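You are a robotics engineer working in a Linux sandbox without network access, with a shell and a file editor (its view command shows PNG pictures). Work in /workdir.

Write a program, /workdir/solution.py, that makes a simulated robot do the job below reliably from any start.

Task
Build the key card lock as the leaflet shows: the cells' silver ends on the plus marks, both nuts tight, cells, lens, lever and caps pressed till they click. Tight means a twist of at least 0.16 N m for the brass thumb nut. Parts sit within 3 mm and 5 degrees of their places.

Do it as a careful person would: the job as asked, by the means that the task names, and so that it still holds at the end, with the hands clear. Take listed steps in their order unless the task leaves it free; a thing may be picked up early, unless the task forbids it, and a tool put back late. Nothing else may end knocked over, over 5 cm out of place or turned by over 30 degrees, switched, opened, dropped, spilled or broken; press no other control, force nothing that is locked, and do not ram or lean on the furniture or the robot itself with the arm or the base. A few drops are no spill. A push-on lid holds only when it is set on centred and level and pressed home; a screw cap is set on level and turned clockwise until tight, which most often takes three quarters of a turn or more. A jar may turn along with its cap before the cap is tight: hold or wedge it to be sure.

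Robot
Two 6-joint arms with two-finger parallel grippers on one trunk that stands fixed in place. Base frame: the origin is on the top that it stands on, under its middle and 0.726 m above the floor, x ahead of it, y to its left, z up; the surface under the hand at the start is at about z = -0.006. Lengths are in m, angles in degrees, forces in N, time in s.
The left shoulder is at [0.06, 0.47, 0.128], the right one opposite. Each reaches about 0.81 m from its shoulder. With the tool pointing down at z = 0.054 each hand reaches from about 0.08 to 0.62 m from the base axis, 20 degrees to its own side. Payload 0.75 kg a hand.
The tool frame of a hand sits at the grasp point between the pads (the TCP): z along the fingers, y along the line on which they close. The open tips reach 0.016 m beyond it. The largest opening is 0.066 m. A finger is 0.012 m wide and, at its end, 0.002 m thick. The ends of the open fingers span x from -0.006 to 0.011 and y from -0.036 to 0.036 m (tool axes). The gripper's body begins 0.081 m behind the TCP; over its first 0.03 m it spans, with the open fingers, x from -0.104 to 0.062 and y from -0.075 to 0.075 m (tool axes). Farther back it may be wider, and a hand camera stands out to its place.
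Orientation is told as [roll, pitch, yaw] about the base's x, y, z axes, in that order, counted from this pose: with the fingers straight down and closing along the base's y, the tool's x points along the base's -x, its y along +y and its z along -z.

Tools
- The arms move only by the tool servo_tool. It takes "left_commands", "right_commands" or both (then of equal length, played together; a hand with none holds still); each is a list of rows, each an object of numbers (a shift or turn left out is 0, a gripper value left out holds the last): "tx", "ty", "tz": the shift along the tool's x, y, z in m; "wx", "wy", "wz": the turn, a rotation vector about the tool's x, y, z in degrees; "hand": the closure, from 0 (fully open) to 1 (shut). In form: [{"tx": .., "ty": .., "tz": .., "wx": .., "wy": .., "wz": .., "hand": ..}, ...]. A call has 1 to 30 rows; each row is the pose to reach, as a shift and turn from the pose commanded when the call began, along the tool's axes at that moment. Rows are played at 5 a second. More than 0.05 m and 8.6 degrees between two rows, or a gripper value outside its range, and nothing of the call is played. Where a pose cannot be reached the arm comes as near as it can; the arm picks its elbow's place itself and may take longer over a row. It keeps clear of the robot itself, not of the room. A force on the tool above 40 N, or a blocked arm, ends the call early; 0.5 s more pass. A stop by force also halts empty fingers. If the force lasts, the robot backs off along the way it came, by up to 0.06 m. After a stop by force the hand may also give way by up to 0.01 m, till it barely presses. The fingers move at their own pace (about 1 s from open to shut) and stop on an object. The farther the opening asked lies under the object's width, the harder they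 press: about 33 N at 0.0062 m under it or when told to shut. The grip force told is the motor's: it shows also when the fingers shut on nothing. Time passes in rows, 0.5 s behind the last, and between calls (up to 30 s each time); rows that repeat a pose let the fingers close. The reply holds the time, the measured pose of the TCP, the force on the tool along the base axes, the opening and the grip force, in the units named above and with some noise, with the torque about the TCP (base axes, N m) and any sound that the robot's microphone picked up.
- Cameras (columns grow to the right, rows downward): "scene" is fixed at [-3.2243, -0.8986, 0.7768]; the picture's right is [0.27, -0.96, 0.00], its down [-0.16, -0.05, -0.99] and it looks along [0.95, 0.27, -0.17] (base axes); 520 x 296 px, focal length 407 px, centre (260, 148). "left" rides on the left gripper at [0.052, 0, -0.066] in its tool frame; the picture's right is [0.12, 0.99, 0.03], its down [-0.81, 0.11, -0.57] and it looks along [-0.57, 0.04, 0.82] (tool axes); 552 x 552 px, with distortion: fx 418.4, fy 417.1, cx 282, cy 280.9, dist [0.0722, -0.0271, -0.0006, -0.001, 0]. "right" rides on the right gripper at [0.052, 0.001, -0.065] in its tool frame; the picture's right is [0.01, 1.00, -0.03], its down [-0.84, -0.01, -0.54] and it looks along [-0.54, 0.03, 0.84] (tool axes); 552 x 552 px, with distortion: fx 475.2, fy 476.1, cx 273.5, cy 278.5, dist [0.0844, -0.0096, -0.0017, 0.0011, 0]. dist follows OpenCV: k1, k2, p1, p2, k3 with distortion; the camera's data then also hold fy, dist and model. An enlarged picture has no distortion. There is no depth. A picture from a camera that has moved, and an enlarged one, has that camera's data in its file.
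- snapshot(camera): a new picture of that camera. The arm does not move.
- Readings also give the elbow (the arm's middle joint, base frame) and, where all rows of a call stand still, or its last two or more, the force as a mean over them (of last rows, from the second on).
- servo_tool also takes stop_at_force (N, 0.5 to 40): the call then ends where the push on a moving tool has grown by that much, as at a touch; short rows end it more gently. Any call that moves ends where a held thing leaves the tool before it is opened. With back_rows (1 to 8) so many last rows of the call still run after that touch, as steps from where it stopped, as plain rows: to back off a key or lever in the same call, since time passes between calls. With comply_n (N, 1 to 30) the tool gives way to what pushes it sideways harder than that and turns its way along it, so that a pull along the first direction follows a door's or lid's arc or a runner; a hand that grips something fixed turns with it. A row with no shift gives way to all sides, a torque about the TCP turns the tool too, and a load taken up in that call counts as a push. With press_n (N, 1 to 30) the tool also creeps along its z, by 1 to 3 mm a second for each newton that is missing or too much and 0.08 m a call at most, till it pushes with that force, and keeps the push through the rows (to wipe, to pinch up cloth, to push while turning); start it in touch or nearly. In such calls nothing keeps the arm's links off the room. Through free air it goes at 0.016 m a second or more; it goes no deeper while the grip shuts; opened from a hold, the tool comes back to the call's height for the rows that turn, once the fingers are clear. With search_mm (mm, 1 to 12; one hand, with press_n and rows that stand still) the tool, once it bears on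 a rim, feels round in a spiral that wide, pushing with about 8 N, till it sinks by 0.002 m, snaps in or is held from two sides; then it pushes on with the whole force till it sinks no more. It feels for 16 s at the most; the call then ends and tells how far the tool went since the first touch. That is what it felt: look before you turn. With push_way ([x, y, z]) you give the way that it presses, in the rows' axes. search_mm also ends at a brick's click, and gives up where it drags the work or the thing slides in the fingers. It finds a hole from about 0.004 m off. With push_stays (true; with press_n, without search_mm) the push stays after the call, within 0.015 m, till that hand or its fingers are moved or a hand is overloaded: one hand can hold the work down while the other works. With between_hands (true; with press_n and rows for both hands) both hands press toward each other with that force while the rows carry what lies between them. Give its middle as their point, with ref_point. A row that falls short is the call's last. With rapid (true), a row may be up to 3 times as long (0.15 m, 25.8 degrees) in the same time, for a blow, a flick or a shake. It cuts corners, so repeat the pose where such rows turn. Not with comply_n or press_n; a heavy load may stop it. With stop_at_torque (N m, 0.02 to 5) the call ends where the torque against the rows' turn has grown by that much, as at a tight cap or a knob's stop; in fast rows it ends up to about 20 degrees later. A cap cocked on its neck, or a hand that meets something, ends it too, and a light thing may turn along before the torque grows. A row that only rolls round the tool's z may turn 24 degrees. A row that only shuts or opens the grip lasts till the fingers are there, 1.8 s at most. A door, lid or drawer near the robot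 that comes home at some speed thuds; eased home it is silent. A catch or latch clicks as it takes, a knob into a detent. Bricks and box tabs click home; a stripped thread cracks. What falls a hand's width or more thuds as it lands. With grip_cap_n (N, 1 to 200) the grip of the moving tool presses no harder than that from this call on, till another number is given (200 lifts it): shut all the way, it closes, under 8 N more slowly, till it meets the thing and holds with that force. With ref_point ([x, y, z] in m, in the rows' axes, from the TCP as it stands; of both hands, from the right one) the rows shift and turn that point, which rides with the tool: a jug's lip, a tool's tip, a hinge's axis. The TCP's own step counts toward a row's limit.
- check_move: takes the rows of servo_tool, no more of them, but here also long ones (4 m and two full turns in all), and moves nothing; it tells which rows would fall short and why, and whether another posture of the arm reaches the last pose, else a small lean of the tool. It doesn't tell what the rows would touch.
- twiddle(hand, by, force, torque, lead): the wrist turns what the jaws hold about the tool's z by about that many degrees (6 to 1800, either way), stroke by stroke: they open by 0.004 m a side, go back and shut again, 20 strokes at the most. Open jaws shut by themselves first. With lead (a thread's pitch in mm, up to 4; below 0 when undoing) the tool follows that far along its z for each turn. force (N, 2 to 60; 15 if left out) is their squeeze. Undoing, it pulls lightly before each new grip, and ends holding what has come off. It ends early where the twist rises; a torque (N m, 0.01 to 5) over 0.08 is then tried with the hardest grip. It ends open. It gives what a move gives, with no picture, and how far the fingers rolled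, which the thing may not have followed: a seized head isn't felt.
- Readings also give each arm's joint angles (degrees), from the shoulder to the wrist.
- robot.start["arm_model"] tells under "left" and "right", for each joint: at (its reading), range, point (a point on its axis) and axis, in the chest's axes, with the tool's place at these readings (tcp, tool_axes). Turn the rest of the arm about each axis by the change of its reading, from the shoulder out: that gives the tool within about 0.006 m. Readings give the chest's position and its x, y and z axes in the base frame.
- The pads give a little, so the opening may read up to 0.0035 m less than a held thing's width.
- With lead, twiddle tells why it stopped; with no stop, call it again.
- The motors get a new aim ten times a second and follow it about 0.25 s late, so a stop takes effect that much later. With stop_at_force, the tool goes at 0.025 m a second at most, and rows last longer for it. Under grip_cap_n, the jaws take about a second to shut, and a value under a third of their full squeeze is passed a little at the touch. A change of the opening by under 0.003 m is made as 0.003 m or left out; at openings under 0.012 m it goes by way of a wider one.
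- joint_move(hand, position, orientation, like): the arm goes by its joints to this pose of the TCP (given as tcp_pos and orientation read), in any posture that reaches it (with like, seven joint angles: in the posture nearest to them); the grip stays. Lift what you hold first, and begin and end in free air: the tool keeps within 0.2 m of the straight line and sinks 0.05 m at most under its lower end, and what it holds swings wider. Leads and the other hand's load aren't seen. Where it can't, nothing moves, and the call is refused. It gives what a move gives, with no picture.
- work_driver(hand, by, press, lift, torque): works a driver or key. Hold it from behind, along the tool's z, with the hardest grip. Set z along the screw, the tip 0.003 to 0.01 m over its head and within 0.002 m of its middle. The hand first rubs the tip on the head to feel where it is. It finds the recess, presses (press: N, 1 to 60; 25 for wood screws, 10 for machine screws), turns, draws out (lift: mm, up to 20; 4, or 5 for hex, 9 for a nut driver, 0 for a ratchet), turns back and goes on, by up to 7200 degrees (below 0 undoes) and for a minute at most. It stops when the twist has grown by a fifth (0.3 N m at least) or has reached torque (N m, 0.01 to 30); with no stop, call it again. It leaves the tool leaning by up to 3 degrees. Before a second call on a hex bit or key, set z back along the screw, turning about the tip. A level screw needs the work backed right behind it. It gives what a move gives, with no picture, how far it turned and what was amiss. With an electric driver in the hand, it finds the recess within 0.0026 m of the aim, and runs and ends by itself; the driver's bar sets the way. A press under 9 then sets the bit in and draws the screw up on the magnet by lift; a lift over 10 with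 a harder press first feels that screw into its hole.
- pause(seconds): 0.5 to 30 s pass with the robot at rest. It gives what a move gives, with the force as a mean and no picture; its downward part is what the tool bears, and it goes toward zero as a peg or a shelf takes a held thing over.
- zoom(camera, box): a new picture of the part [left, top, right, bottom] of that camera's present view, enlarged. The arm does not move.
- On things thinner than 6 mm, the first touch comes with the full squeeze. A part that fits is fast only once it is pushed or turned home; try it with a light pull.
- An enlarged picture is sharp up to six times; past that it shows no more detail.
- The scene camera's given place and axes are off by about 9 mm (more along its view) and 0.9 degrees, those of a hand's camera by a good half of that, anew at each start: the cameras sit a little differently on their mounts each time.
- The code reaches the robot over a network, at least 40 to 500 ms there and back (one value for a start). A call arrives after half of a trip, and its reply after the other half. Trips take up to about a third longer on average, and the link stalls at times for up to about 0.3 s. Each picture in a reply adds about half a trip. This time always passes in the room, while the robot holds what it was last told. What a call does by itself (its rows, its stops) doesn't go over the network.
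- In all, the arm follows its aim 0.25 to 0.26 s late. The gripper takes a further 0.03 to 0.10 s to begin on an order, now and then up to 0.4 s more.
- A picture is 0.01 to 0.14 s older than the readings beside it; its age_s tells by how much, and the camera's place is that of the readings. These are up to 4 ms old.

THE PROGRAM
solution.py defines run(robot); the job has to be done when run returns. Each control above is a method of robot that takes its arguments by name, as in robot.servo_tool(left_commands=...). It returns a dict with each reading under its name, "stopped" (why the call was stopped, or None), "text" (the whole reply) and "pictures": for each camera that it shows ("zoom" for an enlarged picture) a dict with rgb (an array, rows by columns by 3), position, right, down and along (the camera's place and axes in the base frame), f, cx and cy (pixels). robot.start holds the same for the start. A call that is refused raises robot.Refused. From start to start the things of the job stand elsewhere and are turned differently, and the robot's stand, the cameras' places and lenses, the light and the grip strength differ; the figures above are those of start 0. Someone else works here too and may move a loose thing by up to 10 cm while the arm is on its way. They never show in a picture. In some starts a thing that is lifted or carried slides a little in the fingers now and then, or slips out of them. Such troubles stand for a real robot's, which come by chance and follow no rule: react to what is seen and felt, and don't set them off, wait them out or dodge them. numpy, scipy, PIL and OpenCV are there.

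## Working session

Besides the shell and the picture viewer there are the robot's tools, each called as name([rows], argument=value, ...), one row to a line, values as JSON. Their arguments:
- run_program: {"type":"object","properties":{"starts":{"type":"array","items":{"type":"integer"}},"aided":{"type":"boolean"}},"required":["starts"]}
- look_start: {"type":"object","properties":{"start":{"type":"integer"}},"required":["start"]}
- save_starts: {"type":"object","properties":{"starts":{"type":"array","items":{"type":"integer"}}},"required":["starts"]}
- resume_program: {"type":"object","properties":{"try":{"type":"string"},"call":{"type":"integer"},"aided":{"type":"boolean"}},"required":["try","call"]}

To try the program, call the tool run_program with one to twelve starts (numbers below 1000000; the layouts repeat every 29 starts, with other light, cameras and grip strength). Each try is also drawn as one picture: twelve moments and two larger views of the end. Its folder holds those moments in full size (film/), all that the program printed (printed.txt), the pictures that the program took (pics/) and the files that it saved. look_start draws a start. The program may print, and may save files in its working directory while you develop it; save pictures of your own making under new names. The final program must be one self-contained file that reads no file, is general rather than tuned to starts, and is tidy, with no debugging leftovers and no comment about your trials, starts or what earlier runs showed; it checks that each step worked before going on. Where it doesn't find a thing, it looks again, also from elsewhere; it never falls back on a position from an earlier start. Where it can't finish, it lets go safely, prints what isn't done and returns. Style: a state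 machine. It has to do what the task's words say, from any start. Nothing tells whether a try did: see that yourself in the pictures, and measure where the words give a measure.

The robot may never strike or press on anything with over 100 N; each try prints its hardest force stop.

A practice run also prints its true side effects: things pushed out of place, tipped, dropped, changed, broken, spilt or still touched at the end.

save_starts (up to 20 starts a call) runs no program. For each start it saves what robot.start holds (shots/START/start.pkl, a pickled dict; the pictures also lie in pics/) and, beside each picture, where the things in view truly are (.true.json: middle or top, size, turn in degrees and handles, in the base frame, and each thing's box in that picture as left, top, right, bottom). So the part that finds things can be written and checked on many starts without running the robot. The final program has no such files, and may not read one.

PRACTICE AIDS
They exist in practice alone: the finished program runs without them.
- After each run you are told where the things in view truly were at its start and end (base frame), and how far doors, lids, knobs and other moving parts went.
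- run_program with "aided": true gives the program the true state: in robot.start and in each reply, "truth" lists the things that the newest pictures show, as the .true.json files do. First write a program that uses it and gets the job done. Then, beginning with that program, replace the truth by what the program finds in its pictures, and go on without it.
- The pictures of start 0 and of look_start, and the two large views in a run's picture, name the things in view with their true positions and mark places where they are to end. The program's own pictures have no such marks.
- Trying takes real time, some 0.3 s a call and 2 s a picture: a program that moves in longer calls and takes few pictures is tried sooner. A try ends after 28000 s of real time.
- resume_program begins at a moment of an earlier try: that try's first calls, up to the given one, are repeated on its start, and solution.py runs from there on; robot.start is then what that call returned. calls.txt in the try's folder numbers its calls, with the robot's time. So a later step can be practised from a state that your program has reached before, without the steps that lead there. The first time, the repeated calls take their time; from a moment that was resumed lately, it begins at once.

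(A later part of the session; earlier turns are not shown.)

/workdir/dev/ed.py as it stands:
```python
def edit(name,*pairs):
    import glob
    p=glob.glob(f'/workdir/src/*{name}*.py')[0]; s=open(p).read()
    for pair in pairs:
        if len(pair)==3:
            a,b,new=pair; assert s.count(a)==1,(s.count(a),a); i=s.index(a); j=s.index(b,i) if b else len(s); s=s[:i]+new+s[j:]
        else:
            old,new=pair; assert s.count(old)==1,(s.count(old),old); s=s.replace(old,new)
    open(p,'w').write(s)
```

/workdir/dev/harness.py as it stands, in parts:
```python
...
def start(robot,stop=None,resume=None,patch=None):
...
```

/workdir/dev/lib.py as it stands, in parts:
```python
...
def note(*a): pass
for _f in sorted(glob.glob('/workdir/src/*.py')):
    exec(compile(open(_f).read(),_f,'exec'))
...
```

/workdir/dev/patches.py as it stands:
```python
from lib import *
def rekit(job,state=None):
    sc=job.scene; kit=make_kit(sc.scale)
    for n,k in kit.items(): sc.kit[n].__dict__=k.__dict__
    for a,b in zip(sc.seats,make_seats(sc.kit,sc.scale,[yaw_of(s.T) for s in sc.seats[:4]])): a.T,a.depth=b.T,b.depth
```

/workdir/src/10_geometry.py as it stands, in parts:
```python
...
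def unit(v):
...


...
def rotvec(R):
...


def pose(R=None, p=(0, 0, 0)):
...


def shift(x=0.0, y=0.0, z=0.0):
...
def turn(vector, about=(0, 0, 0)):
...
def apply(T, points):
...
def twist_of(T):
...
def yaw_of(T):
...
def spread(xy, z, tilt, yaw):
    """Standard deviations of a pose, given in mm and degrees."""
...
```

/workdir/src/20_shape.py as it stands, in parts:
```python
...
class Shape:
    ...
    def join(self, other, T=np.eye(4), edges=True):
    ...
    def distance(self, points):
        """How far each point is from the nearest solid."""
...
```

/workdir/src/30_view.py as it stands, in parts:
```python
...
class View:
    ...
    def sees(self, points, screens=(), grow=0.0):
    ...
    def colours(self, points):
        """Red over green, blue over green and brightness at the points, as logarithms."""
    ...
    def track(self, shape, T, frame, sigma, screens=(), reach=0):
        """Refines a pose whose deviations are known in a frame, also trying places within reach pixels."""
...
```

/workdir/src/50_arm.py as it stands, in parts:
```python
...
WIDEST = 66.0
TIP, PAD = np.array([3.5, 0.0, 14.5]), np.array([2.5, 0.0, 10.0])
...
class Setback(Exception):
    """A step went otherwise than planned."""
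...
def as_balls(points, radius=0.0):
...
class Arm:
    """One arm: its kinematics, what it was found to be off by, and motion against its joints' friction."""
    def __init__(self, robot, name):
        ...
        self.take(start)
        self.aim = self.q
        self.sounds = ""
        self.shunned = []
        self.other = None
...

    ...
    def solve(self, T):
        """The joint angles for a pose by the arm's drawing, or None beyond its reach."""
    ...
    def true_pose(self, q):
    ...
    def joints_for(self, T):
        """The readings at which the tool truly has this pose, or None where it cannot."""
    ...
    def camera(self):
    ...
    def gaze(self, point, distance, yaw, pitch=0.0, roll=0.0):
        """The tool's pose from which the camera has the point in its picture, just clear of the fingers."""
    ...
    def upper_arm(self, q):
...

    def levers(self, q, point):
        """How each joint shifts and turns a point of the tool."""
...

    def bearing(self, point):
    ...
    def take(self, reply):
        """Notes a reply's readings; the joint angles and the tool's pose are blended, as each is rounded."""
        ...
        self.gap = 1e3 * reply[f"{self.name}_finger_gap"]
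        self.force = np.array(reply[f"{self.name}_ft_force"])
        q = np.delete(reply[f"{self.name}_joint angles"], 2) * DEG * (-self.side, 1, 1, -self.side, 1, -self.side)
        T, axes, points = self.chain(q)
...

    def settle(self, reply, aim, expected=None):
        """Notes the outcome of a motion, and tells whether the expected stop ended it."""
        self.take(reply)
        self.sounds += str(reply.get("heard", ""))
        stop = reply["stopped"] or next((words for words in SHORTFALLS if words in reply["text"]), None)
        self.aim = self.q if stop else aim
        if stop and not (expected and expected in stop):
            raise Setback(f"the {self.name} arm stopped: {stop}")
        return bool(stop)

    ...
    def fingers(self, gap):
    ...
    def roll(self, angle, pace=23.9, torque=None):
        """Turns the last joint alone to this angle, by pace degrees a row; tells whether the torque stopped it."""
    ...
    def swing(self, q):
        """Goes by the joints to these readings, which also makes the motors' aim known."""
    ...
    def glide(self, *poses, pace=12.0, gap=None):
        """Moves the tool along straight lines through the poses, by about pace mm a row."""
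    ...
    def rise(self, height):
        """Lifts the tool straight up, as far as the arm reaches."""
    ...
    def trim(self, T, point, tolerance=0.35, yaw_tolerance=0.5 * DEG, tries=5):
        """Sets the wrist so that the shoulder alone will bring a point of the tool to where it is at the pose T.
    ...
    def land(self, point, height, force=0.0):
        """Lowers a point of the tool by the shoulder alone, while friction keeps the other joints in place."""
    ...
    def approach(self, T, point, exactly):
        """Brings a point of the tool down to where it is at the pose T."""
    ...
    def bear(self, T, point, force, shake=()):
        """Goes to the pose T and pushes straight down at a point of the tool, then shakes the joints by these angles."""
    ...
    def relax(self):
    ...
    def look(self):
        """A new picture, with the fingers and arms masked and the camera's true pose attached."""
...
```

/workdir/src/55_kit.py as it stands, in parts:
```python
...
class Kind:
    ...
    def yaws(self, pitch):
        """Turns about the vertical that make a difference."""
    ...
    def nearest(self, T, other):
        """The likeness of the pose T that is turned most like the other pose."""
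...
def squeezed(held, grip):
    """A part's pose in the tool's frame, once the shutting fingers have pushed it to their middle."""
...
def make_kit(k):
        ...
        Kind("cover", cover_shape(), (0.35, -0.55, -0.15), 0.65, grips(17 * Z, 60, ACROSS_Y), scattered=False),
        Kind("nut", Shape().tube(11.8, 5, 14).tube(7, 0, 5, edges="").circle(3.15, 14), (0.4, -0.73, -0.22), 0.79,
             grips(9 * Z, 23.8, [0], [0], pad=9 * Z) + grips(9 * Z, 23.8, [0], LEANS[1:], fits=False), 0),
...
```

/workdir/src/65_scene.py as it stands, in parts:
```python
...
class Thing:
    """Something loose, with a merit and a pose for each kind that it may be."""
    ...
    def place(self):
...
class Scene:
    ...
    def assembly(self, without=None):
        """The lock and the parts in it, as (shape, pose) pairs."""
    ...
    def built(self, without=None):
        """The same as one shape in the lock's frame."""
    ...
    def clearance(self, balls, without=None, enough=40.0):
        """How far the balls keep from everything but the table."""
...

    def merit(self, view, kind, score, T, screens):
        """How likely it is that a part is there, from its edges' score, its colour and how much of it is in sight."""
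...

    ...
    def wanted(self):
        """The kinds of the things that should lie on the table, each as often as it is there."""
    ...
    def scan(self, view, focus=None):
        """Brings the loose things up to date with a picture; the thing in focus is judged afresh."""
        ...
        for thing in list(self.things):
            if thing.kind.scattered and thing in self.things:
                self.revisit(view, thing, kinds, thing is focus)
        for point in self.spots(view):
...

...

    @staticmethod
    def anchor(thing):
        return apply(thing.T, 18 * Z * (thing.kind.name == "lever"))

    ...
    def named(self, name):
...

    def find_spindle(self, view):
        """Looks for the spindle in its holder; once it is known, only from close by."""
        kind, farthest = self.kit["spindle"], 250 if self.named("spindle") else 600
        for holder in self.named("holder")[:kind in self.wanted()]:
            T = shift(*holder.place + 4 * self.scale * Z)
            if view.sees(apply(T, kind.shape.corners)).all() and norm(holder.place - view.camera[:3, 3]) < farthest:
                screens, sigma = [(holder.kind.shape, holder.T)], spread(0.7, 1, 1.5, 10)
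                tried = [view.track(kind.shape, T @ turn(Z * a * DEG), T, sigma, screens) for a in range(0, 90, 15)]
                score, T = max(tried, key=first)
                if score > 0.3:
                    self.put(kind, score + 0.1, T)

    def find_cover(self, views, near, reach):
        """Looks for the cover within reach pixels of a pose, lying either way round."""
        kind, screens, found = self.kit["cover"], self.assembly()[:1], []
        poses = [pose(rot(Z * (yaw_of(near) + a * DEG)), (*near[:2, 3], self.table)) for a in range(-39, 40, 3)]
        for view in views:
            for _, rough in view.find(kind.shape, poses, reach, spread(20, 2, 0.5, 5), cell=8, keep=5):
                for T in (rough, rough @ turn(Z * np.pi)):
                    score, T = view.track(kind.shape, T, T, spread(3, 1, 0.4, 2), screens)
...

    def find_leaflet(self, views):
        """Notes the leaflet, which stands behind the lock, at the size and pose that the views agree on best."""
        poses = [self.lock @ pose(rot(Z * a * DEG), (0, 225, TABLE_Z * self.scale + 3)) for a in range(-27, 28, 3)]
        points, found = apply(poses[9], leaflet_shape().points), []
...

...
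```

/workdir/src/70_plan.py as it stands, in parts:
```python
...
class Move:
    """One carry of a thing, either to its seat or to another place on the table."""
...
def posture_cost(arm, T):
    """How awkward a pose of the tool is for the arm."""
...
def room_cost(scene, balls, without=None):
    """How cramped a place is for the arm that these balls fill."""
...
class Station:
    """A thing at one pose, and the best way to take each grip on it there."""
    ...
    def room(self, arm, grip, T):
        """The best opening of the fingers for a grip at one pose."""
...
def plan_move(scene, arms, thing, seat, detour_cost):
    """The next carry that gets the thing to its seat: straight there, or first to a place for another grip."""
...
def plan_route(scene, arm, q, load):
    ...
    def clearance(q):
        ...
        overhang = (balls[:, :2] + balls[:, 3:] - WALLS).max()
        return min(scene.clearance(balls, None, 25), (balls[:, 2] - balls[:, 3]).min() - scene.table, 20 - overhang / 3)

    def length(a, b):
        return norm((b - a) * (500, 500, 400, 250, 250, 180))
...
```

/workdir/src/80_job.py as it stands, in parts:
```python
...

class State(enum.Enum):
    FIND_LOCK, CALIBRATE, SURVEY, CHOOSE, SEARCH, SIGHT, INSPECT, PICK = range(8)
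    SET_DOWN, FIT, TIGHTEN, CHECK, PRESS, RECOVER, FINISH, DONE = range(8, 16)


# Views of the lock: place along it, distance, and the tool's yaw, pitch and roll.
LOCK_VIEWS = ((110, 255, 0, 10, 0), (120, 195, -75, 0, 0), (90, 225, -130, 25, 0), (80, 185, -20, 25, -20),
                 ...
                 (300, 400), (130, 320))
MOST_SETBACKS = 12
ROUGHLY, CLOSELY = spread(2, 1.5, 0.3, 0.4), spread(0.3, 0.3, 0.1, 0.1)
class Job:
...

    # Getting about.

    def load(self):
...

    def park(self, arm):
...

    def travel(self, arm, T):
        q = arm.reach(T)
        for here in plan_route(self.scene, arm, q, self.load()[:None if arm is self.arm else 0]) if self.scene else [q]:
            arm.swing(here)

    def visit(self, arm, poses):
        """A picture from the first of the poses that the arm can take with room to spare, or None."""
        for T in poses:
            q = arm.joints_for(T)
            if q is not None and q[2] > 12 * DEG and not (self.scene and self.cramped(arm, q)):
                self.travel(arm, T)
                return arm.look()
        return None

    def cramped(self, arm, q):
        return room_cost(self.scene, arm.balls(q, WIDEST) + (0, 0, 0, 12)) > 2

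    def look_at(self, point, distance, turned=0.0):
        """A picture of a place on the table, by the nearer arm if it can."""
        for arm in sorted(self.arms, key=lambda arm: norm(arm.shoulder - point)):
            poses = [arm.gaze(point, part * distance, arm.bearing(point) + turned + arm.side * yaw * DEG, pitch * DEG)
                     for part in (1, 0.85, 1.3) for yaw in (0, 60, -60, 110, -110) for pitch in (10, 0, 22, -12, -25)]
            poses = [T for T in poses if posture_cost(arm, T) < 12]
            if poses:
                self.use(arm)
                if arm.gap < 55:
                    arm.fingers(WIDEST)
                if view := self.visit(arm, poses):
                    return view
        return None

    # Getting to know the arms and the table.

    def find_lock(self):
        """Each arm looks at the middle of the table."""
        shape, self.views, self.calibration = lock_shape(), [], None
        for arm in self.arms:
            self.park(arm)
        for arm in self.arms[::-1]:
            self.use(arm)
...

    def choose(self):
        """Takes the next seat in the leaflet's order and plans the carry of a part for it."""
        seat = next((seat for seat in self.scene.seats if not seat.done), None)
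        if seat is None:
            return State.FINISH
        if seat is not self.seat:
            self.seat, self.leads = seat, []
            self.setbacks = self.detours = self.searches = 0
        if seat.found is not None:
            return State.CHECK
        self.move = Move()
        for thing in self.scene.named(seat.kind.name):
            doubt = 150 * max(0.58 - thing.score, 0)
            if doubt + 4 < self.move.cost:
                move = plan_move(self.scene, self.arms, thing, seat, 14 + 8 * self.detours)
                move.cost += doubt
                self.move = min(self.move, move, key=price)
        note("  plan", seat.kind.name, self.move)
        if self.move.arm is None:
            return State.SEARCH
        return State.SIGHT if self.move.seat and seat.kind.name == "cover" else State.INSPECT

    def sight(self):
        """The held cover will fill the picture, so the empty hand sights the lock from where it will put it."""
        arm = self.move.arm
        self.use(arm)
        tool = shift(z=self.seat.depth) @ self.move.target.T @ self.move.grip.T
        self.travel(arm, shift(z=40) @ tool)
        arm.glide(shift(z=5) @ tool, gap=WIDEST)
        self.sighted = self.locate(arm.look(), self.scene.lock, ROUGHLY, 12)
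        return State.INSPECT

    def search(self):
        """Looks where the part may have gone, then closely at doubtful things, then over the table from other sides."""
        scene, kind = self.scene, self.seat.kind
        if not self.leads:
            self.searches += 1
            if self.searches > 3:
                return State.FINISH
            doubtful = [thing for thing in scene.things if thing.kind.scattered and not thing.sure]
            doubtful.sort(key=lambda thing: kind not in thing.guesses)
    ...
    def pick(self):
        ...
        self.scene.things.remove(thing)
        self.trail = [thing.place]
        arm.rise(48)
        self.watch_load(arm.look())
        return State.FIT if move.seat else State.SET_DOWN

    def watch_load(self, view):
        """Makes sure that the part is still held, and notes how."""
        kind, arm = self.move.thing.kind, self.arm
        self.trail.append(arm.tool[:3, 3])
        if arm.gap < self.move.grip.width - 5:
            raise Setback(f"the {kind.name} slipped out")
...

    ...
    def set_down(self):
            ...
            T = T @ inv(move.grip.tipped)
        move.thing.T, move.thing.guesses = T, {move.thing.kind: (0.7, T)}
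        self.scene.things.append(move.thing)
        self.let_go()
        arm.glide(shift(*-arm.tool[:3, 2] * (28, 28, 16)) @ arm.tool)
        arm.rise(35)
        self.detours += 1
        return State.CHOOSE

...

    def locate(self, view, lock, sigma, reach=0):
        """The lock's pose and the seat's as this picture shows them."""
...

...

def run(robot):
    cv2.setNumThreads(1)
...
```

View /workdir/view/a.png

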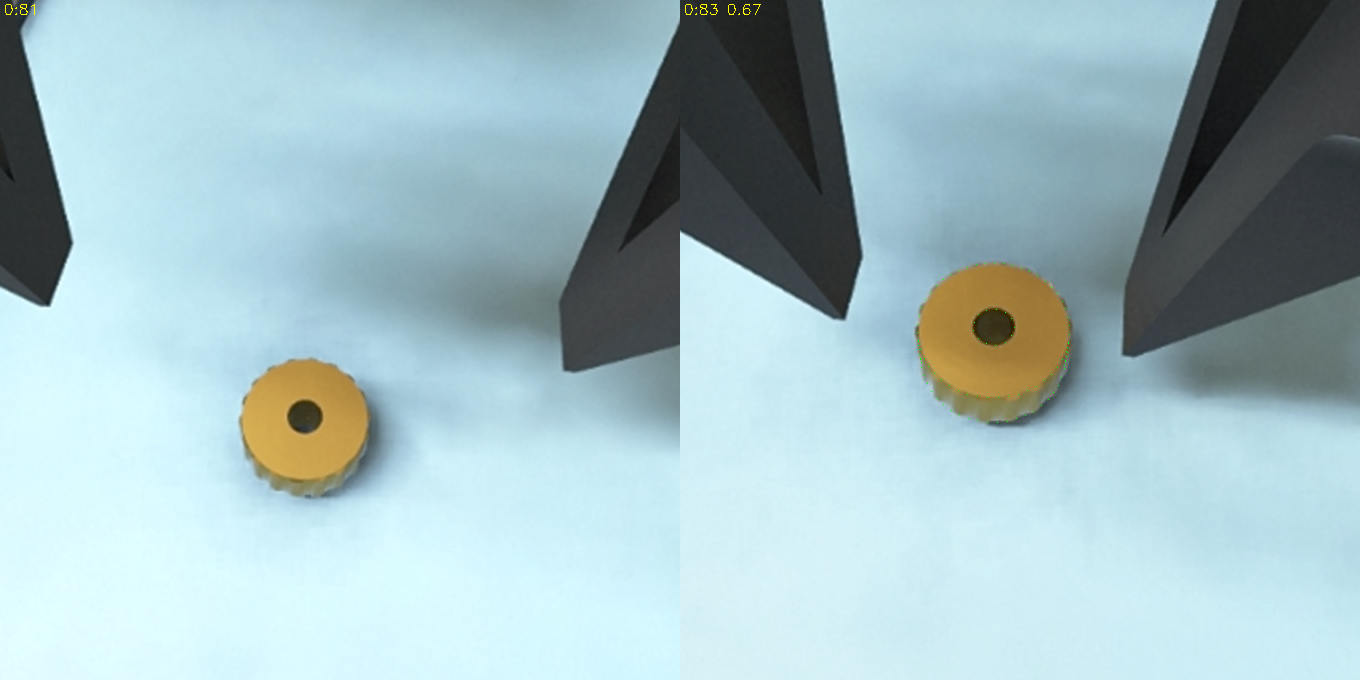

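```bash
cd /workdir/dev && cat > e.py <<'E'
from ed import edit
edit('kit',("(0.4, -0.73, -0.22), 0.79","(0.4, -0.73, -0.22), 0.73"))
edit('arm',
("""        self.aim = self.q
        self.sounds = \"\"
""","""        self.aim = self.before = self.q
        self.sounds = \"\"
"""),
("""        self.take(reply)
        self.sounds += str(reply.get("heard", ""))
""","""        self.before = self.q
        self.take(reply)
        self.sounds += str(reply.get("heard", ""))
"""),
("""        if stop and not (expected and expected in stop):
""","""        if stop and not (expected and expected in stop):
            self.shunned += [aim] * ("left the tool" not in stop)
"""),
("""    def levers(self, q, point):""",'''    def sees_past(self, T, point):
        """Whether the camera, at this pose of the tool, sees past the upper arm to the point."""
        balls, line = self.upper_arm(self.solve(T)), np.linspace((T @ self.mount)[:3, 3], point, 15)
        return bool(np.all(norm(line[:, None] - balls[:, :3], axis=2) > balls[:, 3] + 15))

    def levers(self, q, point):'''),
)
edit('scene',
("""            if thing.kind.scattered and thing in self.things:
""","""            if thing.kind.scattered and not thing.perched and thing in self.things:
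"""),
("    def find_spindle(self, view):","    def find_cover(",'''    def find_spindle(self, view):
        """Looks for the spindle in its holder; once it is known to be there, only from close by."""
        kind, holders = self.kit["spindle"], self.named("holder")
        if kind.scattered or kind not in self.wanted():
            return
        self.things = [thing for thing in self.things if thing.kind is not kind or thing.perched
                       or any(norm(holder.place - thing.place) < 12 for holder in holders)]
        for holder in holders:
            T, known = shift(*holder.place + 4 * self.scale * Z), self.named("spindle")
            far = norm(holder.place - view.camera[:3, 3])
            if view.sees(apply(T, kind.shape.corners)).all() and (
                    not known or far < 250 and norm(holder.place - known[0].place) < 12):
                screens, sigma = [(holder.kind.shape, holder.T)], spread(0.7, 1, 1.5, 10)
                tried = [view.track(kind.shape, T @ turn(Z * a * DEG), T, sigma, screens) for a in range(0, 90, 15)]
                score, T = max(tried, key=first)
                if score > 0.35:
                    self.put(kind, score + 0.1, T)

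'''),
("(0, 225, TABLE_Z * self.scale + 3)","(0, 225, TABLE_Z * self.scale + 2)"),
)
edit('plan',
("""        return min(scene.clearance(balls, None, 25), (balls[:, 2] - balls[:, 3]).min() - scene.table, 20 - overhang / 3)
""","""        return min(scene.clearance(balls, None, 25), (balls[:, 2] - balls[:, 3]).min() - scene.table,
                   20 - overhang / 3, (scene.keep_out.distance(balls[:, :3]) - balls[:, 3]).min() + 8)
"""))
edit('job',
("class State(enum.Enum):","# Views of the lock",'''class State(enum.Enum):
    FIND_LOCK, CALIBRATE, SURVEY, CHOOSE, SEARCH, SIGHT, INSPECT, PICK, SET_DOWN = range(9)
    CARRY, LINE_UP, PUSH, TIGHTEN, CHECK, REGRIP, RECOVER, FINISH, DONE = range(9, 18)


'''),
("MOST_SETBACKS = 12","    # Getting about.",'''MOST_SETBACKS = 14
ROUGHLY, CLOSELY = spread(2, 1.5, 0.3, 0.4), spread(0.3, 0.3, 0.1, 0.1)
NUT_TORQUE = 0.22


@dataclass
class Effort:
    """What has been tried for the present seat, and the places that are still to be looked at."""
    setbacks: int = 0
    detours: int = 0
    searches: int = 0
    misses: int = 0
    flaws: int = 0
    leads: list = field(default_factory=list)


class Job:
    """The state machine. Each state is a method that returns the next state."""

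    def __init__(self, robot):
        self.robot = robot
        self.arms = left, right = [Arm(robot, name) for name in ("left", "right")]
        self.arm, left.other, right.other = left, right, left
        self.calibration = self.scene = self.seat = self.move = None
        self.held = self.lock = self.goal = None
        self.views, self.effort = [], Effort()

    def run(self, state=State.FIND_LOCK):
        while state is not State.DONE and self.effort.setbacks < MOST_SETBACKS + 5:
            note(state, self)
            try:
                state = getattr(self, state.name.lower())()
            except (Setback, self.robot.Refused) as setback:
                note("SETBACK", setback)
                print(f"{state.name.lower()}: {setback}")
                self.effort.setbacks += 1
                state = State.RECOVER
        undone = [seat.kind.name for seat in self.scene.seats if not seat.done] if self.scene else ["all parts"]
        print(f"Not fitted: {', '.join(undone)}." if undone else "The lock is built.")

'''),
("    def travel(self, arm, T):","    # Getting to know the arms",'''    def travel(self, arm, T):
        q = arm.reach(T)
        for here in plan_route(self.scene, arm, q, self.load()) if self.scene else [q]:
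            arm.swing(here)

    def visit(self, arm, poses):
        """A picture from the first of the poses that the arm can take with room to spare, or None."""
        for T in poses:
            q = arm.joints_for(T)
            if q is None or q[2] < 12 * DEG or self.scene and room_cost(self.scene, arm.balls(q, WIDEST) + (0, 0, 0, 12)) > 2:
                continue
            try:
                self.travel(arm, T)
            except self.robot.Refused:
                continue
            if arm.gap < 55:
                arm.fingers(WIDEST)
            return arm.look()
        return None

    def obscured(self, arm, T, point):
        """Whether something stands between the point and the camera at this pose of the tool."""
        eye = (T @ arm.mount)[:3, 3]
        sight = as_balls(np.linspace(point + 35 * unit(eye - point), eye, 20))
        return self.scene.clearance(sight, None, 6) < 6 or not arm.sees_past(T, point)

    def look_at(self, point, distance, turned=0.0):
        """A picture of a place on the table, by the nearer arm if it can."""
        for arm in sorted(self.arms, key=lambda arm: norm(arm.shoulder - point) - 80 * (arm is self.arm)):
            poses = [arm.gaze(point, part * distance, arm.bearing(point) + turned + arm.side * yaw * DEG, pitch * DEG)
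                     for part in (1, 0.85, 1.3) for yaw in (0, 60, -60, 110, -110) for pitch in (10, 0, 22, -12, -25)]
            poses = [T for T in poses if posture_cost(arm, T) < 12]
            if poses:
                self.use(arm)
                if view := self.visit(arm, sorted(poses, key=lambda T: self.obscured(arm, T, point))):
                    return view
        return None

'''),
("    def choose(self):","    @staticmethod\n    def backed",'''    def choose(self):
        """Takes the next seat in the leaflet's order and plans the carry of a part for it."""
        scene = self.scene
        seat = next((seat for seat in scene.seats if not seat.done), None)
        if seat is None:
            return State.FINISH
        if seat is not self.seat:
            self.seat, self.effort = seat, Effort()
            for arm in self.arms:
                arm.shunned.clear()
        effort, self.move = self.effort, Move(40 + 50 * self.effort.searches)
        for thing in scene.named(seat.kind.name):
            doubt = 150 * max(0.58 - thing.score, 0)
            trusted = thing.sure or not thing.kind.scattered or thing.examined and (thing.score > 0.5 or not effort.leads)
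            if trusted and doubt + 4 < self.move.cost:
                move = plan_move(scene, self.arms, thing, seat, 14 + 8 * min(effort.detours, 3))
                move.cost += doubt
                self.move = min(self.move, move, key=price)
        note("  plan", seat.kind.name, self.move)
        if self.move.arm is None:
            return State.SEARCH
        return State.SIGHT if self.move.seat and seat.kind.name == "cover" else State.INSPECT

    def search(self):
        """Looks closely at what may be the part, then where it may have gone, then over the table from other sides."""
        scene, kind, effort = self.scene, self.seat.kind, self.effort
        doubtful = [thing for thing in scene.things if thing.kind.scattered and not thing.sure and not thing.examined
                    and (thing.kind is kind or not effort.leads)]
        focus = max(doubtful, key=lambda thing: thing.guesses.get(kind, [0])[0], default=None)
        if focus:
            focus.examined = True
        elif not effort.leads:
            effort.searches += 1
            if effort.searches > 3:
                return State.FINISH
            aside = 40 * (effort.searches - 1) * np.array([-1, (-1) ** effort.searches])
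            effort.leads = [thing.place[:2] for thing in scene.things if kind in thing.guesses] + [
                (x, side * y) + aside for side in (self.arm.side, -self.arm.side) for x, y in SURVEY_POINTS]
        point = np.r_[focus.place[:2] if focus else effort.leads.pop(0), scene.table]
        if view := self.look_at(point, 220 if focus else 300, (0, 35, -35, 70)[effort.searches] * DEG):
            scene.scan(view, focus)
            if kind.name == "cover":
                scene.find_cover([view], pose(scene.lock[:3, :3], point), 200)
        return State.CHOOSE

    def lose(self, *places):
        """Forgets the part that was being fetched, and notes to look for it at these places and round the first."""
        self.held = self.seat.found = None
        self.scene.things = [thing for thing in self.scene.things if thing is not self.move.thing]
        self.effort.leads = [place[:2] for place in (*places, *(places[0] + 90 * way for way in (X, Y, -X, -Y)))]
        self.effort.searches = 0

    def sight(self):
        """The held cover will fill the picture, so the empty hand sights the lock from where it will put it."""
        arm = self.move.arm
        self.use(arm)
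        tool = shift(z=self.seat.depth) @ self.move.target.T @ self.move.grip.T
        self.travel(arm, shift(z=40) @ tool)
        arm.fingers(WIDEST)
        if not self.move.thing.perched:
            arm.glide(shift(z=5) @ tool)
        self.locate(arm.look())
        return State.INSPECT

    def inspect(self):
        """Takes a close look at the part from above its grip, and goes on if the plan still holds."""
        scene, move = self.scene, self.move
        arm, thing, kind = move.arm, move.thing, move.thing.kind
        self.use(arm)
        self.travel(arm, self.backed(move.source.T @ move.grip.T, HOVER))
        if arm.gap < max(45, move.source.gap - 2):
            arm.fingers(max(50, move.source.gap))
        view = arm.look()
        if kind.name == "cover" or thing.perched:
            score, thing.T = view.track(kind.shape, thing.T, thing.T, spread(4, 1.5, 0.4, 1), scene.assembly(), 30)
            seen = score > 0.35
        else:
            scene.scan(view, min(scene.things, key=lambda other: norm(other.place - thing.place) + 20 * (not other.kind.scattered)))
            seen = thing in scene.things
        if not seen:
            self.lose(thing.place)
            raise Setback(f"the {kind.name} is not where it was")
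        T = kind.nearest(thing.T, move.source.T)
        moved = twist_of(inv(move.source.T) @ T)
        note("  seen", thing.kind.name, thing.score, moved / spread(1, 1, 1, 1))
        thing.examined = True
        if thing.kind is kind and norm(moved[:3]) < 20 and norm(moved[3:]) < 20 * DEG:
            hold = Station(scene, thing, T).room(arm, move.grip, T)
            if hold.cost + posture_cost(arm, T @ move.grip.T) < 1.3 * move.source.cost + 8:
                move.source = hold
                return State.PICK
        raise Setback(f"the {kind.name} needs another grip")

'''),
("""        self.trail = [thing.place]
""",""),
("return State.FIT if move.seat else State.SET_DOWN\n\n    def watch_load","return State.CARRY if move.seat else State.SET_DOWN\n\n    def watch_load"),
("""        self.trail.append(arm.tool[:3, 3])
""",""),
("""        move.thing.T, move.thing.guesses = T, {move.thing.kind: (0.7, T)}
        self.scene.things.append(move.thing)
""","""        self.scene.things.append(Thing(T, move.thing.kind, {move.thing.kind: (0.7, T)}, examined=True))
"""),
("self.detours += 1","self.effort.detours += 1"),
("    def locate(self, view, lock, sigma, reach=0):","def run(robot):",'''    def locate(self, view, again=False):
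        """Notes the lock's pose and the seat's as this picture shows them; again, if the arm has hardly moved."""
        scene, seat, host = self.scene, self.seat, self.seat.host
        lock, sigma, reach = (self.lock, CLOSELY, 0) if again else (scene.lock, ROUGHLY, 12)
        screens = [(thing.kind.shape, thing.T) for thing in scene.things if thing.perched]
        screens += [] if self.held is None else [(seat.kind.shape, self.arm.tool @ self.held)]
        screens += [] if seat.found is None else [(seat.kind.shape, lock @ seat.found)]
        score, lock = view.track(scene.built(seat), lock, lock @ seat.T, sigma, screens, reach)
        if score < 0.25:
            raise Setback("the lock is not seen as expected")
        shape, found, meant = (host.kind.shape, host.found, host.T) if host else (scene.body, np.eye(4), np.eye(4))
        screens += [(other, lock @ inv(scene.lock) @ T) for other, T in scene.assembly(seat) if other is not shape]
        mouth = seat.T[:3, 3] + seat.depth * Z
        wobble = 1.5 if seat.kind.name == "lever" and not again else 0.1
        fine, T = view.track(shape, lock @ found, lock @ shift(*mouth), spread(0.5 + wobble, 0.2, wobble, 0.2), screens)
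        T = T if fine > 0.25 else lock @ found
        if host:
            host.found = inv(lock) @ T
        aside = apply(T @ inv(meant), mouth) - apply(lock, mouth)
        note("  located", score, fine, apply(lock, mouth) - apply(scene.lock, mouth), aside)
        self.lock, self.goal = lock, shift(*aside[:2]) @ lock @ inv(scene.lock) @ self.move.target.T

    def carry(self):
        """Brings the part over its seat, so that the camera sees both."""
        arm, blind = self.arm, self.seat.kind.name == "cover"
        above = shift(z=self.seat.depth + (42 if blind else 28)) @ self.move.target.T @ inv(self.held)
        asides = [above @ shift(x) for x in (-25, -15, -7) if not blind]
        self.travel(arm, next((T for T in asides if posture_cost(arm, T) < posture_cost(arm, above) + 8), above))
        view = arm.look()
        self.watch_load(view)
        if not blind:
            self.locate(view)
        return State.LINE_UP

    def line_up(self):
        """Lines the part up with its seat by sight and lowers it on to it; after misses, a little to the side."""
        arm, seat, blind = self.arm, self.seat, self.seat.kind.name == "cover"
        arm.glide(shift(z=seat.depth + 5) @ self.goal @ inv(self.held))
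        view = arm.look()
        self.watch_load(view)
        if not blind:
            self.locate(view, again=True)
        k = max(self.effort.misses - 1, 0) % 8
        tool = shift(*0.7 * k ** 0.5 * rot(2.4 * k * Z) @ X + seat.depth * Z) @ self.goal @ inv(self.held)
        point, keyed = self.held[:3, 3], len(seat.kind.yaws(1)) > 1
        arm.trim(tool, point, 0.35, (0.12 if blind else 0.7) * DEG if keyed else np.inf)
        arm.sounds = ""
        arm.land(point, apply(tool, point)[2] - 1, 1.0)
        return State.PUSH

    def push(self):
        """Pushes the part down while shaking it, harder and harder, till it clicks or is home."""
        arm, seat = self.arm, self.seat
        tool, point = self.goal @ inv(self.held), self.held[:3, 3]
        most, home, entered = {"click": (32, -np.inf, 3), "thread": (8, 7.5, 9), "": (10, 1, 3)}[seat.fastening]
        seat.found, force, last = seat.T, 2.0, np.inf
        while True:
            miss = apply(arm.tool, point) - apply(tool, point)
            note("  push", force, miss, rotvec(arm.tool @ inv(tool)) / DEG, arm.force, arm.gap)
            seat.fastened |= "snap" in arm.sounds
            force = force + 2 + force / 3 if last - miss[2] < 1 else force if last - miss[2] < 2 else 2.0
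            if seat.fastened or miss[2] < home or force > most:
                break
            last = miss[2]
            shake = [DEG * np.array([0, 0, 0, 0.5 * np.cos(a), 0.6 * np.sin(a), 0.6 * np.cos(1.7 * a)])
                     for a in np.arange(6) * 1.3] * (force > 2)
            arm.bear(shift(z=max(miss[2] - (2 if force > 2 else 5), -0.5)) @ tool, point, force, shake)
        if not seat.fastened and miss[2] > entered:
            seat.found = None
            arm.relax()
            self.effort.misses += 1
            if self.effort.misses % 4 == 0:
                raise Setback(f"the {seat.kind.name} does not enter its seat")
            return State.LINE_UP
        if seat.fastening == "thread":
            return State.TIGHTEN
        arm.relax()
        self.let_go()
        return State.CHECK

    def tighten(self):
        """Runs the nut down, stroke by stroke, and twists it till the torque shows that it is tight."""
        arm, grip, ends = self.arm, self.move.grip, np.array([-163, 163]) * DEG
        point, self.held = inv(grip.T)[:3, 3] - 7 * Z, None
        arm.roll(ends[0])
        stopped = arm.roll(ends[1], 12, 0.1)
        arm.relax()
        for _ in range(10):
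            arm.fingers(grip.width + 9)
            arm.roll(ends[0])
            tool = shift(*self.goal[:3, 3] + 7.5 * Z - apply(arm.tool, point)) @ arm.tool
            if norm(tool[:3, 3] - arm.tool[:3, 3]) > 1.5:
                arm.approach(tool, point, True)
            arm.fingers(0 if stopped else grip.width - 4)
            if abs(arm.gap + 1 - grip.width) > 2.6:
                raise Setback("the fingers missed the nut")
            if stopped and arm.roll(arm.aim[5] + 30 * DEG, 1.5, NUT_TORQUE):
                self.seat.fastened = "crack" not in arm.sounds
                note("  tight", arm.q[5] / DEG, arm.reply["text"])
                break
            stopped = arm.roll(ends[1], 12, 0.1)
            note("  stroke", stopped, arm.q[5] / DEG, apply(arm.tool, point) - self.goal[:3, 3], arm.reply[f"{arm.name}_ft_torque"], arm.force, arm.gap, arm.reply[f"{arm.name}_gripper_force"])
        arm.fingers(grip.width + 9)
        return State.CHECK

    def measure(self, view):
        """The score of the fitted part in a picture, its pose in the lock, and the line of sight to it."""
        scene, seat = self.scene, self.seat
        self.locate(view)
        meant = self.lock @ seat.T
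        screens = [(shape, self.lock @ inv(scene.lock) @ T) for shape, T in scene.assembly(seat)]
        tried = [view.track(seat.kind.shape, shift(z=z) @ meant, meant, spread(1, 1.5, 2, 3), screens)
                 for z in np.arange(0, seat.depth + 2, 4)]
        score, T = max(tried, key=lambda found: found[0] + 0.04 * (found is tried[0]))
        T = seat.kind.nearest(T, meant)
        if seat.kind.name == "cell" and scene.reversed(view, T):
            T = T @ turn(Z * np.pi)
        note("  measured", score, twist_of(inv(meant) @ T) / spread(1, 1, 1, 1))
        return score, inv(self.lock) @ T, unit((inv(meant) @ view.camera)[:3, 3])

    def check(self):
        """Measures from two sides how the part sits."""
        arm, seat, kind = self.arm, self.seat, self.seat.kind
        arm.rise(self.move.target.T[2, 3] + self.move.grip.T[2, 3] + 45 - arm.tool[2, 3])
        middle, heading = kind.shape.points.mean(0), yaw_of(arm.tool) + np.pi
        point = apply(self.scene.lock @ seat.T, middle)
        found = [self.measure(arm.look())]
        poses = [arm.gaze(point, 185, heading + yaw * DEG, pitch * DEG)
                 for yaw in (75, -75, 110, -110, 50, -50) for pitch in (-10, 0)]
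        if view := self.visit(arm, [T for T in poses if posture_cost(arm, T) < 12]):
            found.append(self.measure(view))
        score, T, _ = max(found, key=first)
        found = [(inv(seat.T) @ T, np.eye(3) - 0.97 * np.outer(sight, sight)) for part, T, sight in found if part > 0.65 * score]
        miss = np.linalg.solve(sum(across for _, across in found),
                               sum(across @ (apply(off, middle) - middle) for off, across in found))
        turned = min((rotvec(off) for off, _ in found), key=norm)
        note("  sits", kind.name, score, miss, turned / DEG, seat.fastened)
        if score > 0.3 and norm(miss) < 2.9 and norm(turned) < 4.5 * DEG and seat.fastened == bool(seat.fastening):
            seat.done, seat.found = True, seat.T
            return State.CHOOSE
        self.effort.flaws += 1
        if self.effort.flaws > 5:
            return State.FINISH
        seat.fastened = False
        if score < 0.3:
            self.lose(point)
        elif miss[2] < seat.depth - 1.5 and norm(turned) < 12 * DEG and (self.effort.flaws % 2 or seat.fastening == "thread"):
            seat.found = T
            return State.REGRIP
        else:
            seat.found, T = None, self.lock @ T
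            self.scene.things.append(Thing(T, kind, {kind: (0.7, T)}, perched=True))
        return State.CHOOSE

    def regrip(self):
        """Takes hold of a part that is in its seat but not home."""
        arm, move, seat = self.arm, self.move, self.seat
        self.travel(arm, shift(z=HOVER) @ move.target.T @ move.grip.T)
        arm.fingers(move.target.gap)
        self.locate(arm.look())
        T = seat.kind.nearest(self.lock @ seat.found, self.goal)
        arm.glide(shift(z=15) @ T @ move.grip.T)
        arm.approach(T @ move.grip.T, PAD, True)
        arm.fingers(0)
        self.held, arm.sounds = squeezed(inv(arm.tool) @ T, move.grip), ""
        self.watch_load(arm.look())
        return State.PUSH

    # Trouble, and the end.

    def recover(self):
        """Gets the arm into free air and picks the job up again."""
        arm, move, effort = self.arm, self.move, self.effort
        way = np.array([arm.tool[:3, 3], arm.true_pose(arm.before)[:3, 3]])
        seated = self.seat is not None and self.seat.found is not None and not self.seat.done
        if seated:
            self.let_go()
        elif self.held is not None:
            arm.fingers(0)
            if arm.gap < move.grip.width - 5:
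                self.lose(*np.linspace(*way, 1 + int(norm(way[1] - way[0]) / 90)))
                arm.fingers(move.source.gap)
        if arm.tool[2, 3] < 130:
            arm.rise(30)
        if self.held is not None:
            if move.seat and (effort.setbacks % 3 == 0 or effort.setbacks >= MOST_SETBACKS) and not move.thing.perched:
                move.seat, move.target = None, move.source
            return State.CARRY if move.seat else State.SET_DOWN
        if effort.setbacks >= MOST_SETBACKS:
            return State.FINISH
        if self.scene is None:
            return State.FIND_LOCK
        return State.SURVEY if self.views else State.CHECK if seated else State.CHOOSE

    def finish(self):
        """Clears the hands."""
        self.park(self.arm)
        return State.DONE


'''))
edit('scene',("    def merit(self",'''    def reversed(self, view, T):
        """Whether a cell at this pose has its silver end where the orange one should be."""
        orange = self.kit["cell"].patch
        ends = [np.median(view.colours(apply(T, end)), 0) for end in (orange, -orange)]
        return (ends[0] - ends[1]) @ (1, -1, 0) < 0

    def merit(self'''))
edit('job',("effort, self.move = self.effort, Move(40 + 50 * self.effort.searches)","effort, self.move = self.effort, Move(200)"))
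E
python e.py && grep -n "def rise" -A8 ../src/50_arm.py
```

```text
268:    def rise(self, height):
269-        """Lifts the tool straight up, as far as the arm reaches."""
270-        for part in (1, 0.75, 0.5, 0.25):
271-            T = shift(z=part * height) @ self.tool
272-            q = self.joints_for(T)
273-            if q is not None and q[2] > 17 * DEG:
274-                return self.glide(T)
275-
276-    def landing(self, point, height):
```

```bash
cd /workdir/dev && cat > e.py <<'E'
from ed import edit
edit('arm',("""        self.force = np.array(reply[f"{self.name}_ft_force"])
""","""        self.squeeze = reply[f"{self.name}_gripper_force"]
        self.force = np.array(reply[f"{self.name}_ft_force"])
"""))
edit('job',
("point, self.held = inv(grip.T)[:3, 3] - 7 * Z, None","point, self.held = TIP * Z, None"),
("self.goal[:3, 3] + 7.5 * Z","self.goal[:3, 3] + 3.5 * Z"),
("if abs(arm.gap + 1 - grip.width) > 2.6:","if arm.squeeze < 3 or arm.gap < grip.width - 6:"),
("""        arm, seat, kind = self.arm, self.seat, self.seat.kind
        arm.rise(self.move""","        score, T, _ = max(found",'''        arm, seat, kind = self.arm, self.seat, self.seat.kind
        tool, middle, found = self.move.target.T @ self.move.grip.T, kind.shape.points.mean(0), []
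        if arm.tool[2, 3] < tool[2, 3] + 25:
            arm.rise(35)
        point = apply(self.scene.lock @ seat.T, middle)
        for yaws in ((180, 160, 200), (100, 260, 65, 295, 125, 235)):
            poses = [arm.gaze(point, 175, yaw_of(tool) + yaw * DEG, pitch * DEG) for yaw in yaws for pitch in (-8, 2)]
            if view := self.visit(arm, [T for T in poses if posture_cost(arm, T) < 12]):
                found.append(self.measure(view))
        if not found:
            raise Setback(f"the {kind.name} cannot be looked at")
'''),
("""        if seated:
            self.let_go()
        elif self.held is not None:""","        if effort.setbacks >= MOST_SETBACKS:\n            return",'''        if seated:
            self.held = None
        elif self.held is not None:
            arm.fingers(0)
            if arm.gap < move.grip.width - 5:
                self.lose(*np.linspace(*way, 1 + int(norm(way[1] - way[0]) / 90)))
        if self.held is None and arm.squeeze > 3:
            arm.fingers(arm.gap + 9)
        if arm.tool[2, 3] < 130:
            arm.rise(30)
        if self.held is not None:
            self.watch_load(arm.look())
            if effort.setbacks >= MOST_SETBACKS or effort.setbacks % 3 == 0 and move.thing.kind.rests and not move.thing.perched:
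                move.seat, move.target = None, move.source
            return State.CARRY if move.seat else State.SET_DOWN
'''),
("""    leads: list = field(default_factory=list)
""","""    leads: list = field(default_factory=list)
    visited: list = field(default_factory=list)
"""),
("""                    and (thing.kind is kind or not effort.leads)]""","""                    and (thing.kind is kind or not effort.leads)
                    and all(norm(thing.place - place) > 20 for place in effort.visited)]"""),
("""            focus.examined = True
""","""            focus.examined = True
            effort.visited.append(focus.place)
"""),
("""            effort.searches += 1
""","""            effort.searches, effort.visited = effort.searches + 1, []
"""),
("        self.effort.searches = 0\n","        self.effort.searches, self.effort.visited = 0, []\n"),
)
E
python e.py
cat > build.py <<'E'
import glob,re,subprocess
s=''.join(open(f).read() for f in sorted(glob.glob('/workdir/src/*.py')))
s=''.join(l for l in s.splitlines(True) if not l.strip().startswith('note(') and '#DEV' not in l)
s=s.replace("def run(self, state=State.FIND_LOCK):\n","def run(self):\n        state = State.FIND_LOCK\n").rstrip()+'\n'
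compile(s,'solution.py','exec'); open('/workdir/solution.py','w').write(s)
print(len(s.splitlines()),'lines;',sum(len(l)>120 for l in s.splitlines()),'long')
E
cat > stub.sh <<'E'
#!/bin/bash
# stub.sh [args to start()]
cat > /workdir/solution.py <<F
import sys; sys.path.insert(0,'/workdir/dev')
from harness import *
from patches import *
def run(robot): start(robot,$1)
F
E
chmod +x stub.sh; ./stub.sh "stop=lambda s,j:j.effort.setbacks>6 or j.effort.searches>1"; python -c "import lib"; df -h /workdir | tail -1; du -sh /workdir/runs
```

```text
/dev/vda        252G  4.2G   77G   6% /
2.4G	/workdir/runs
```

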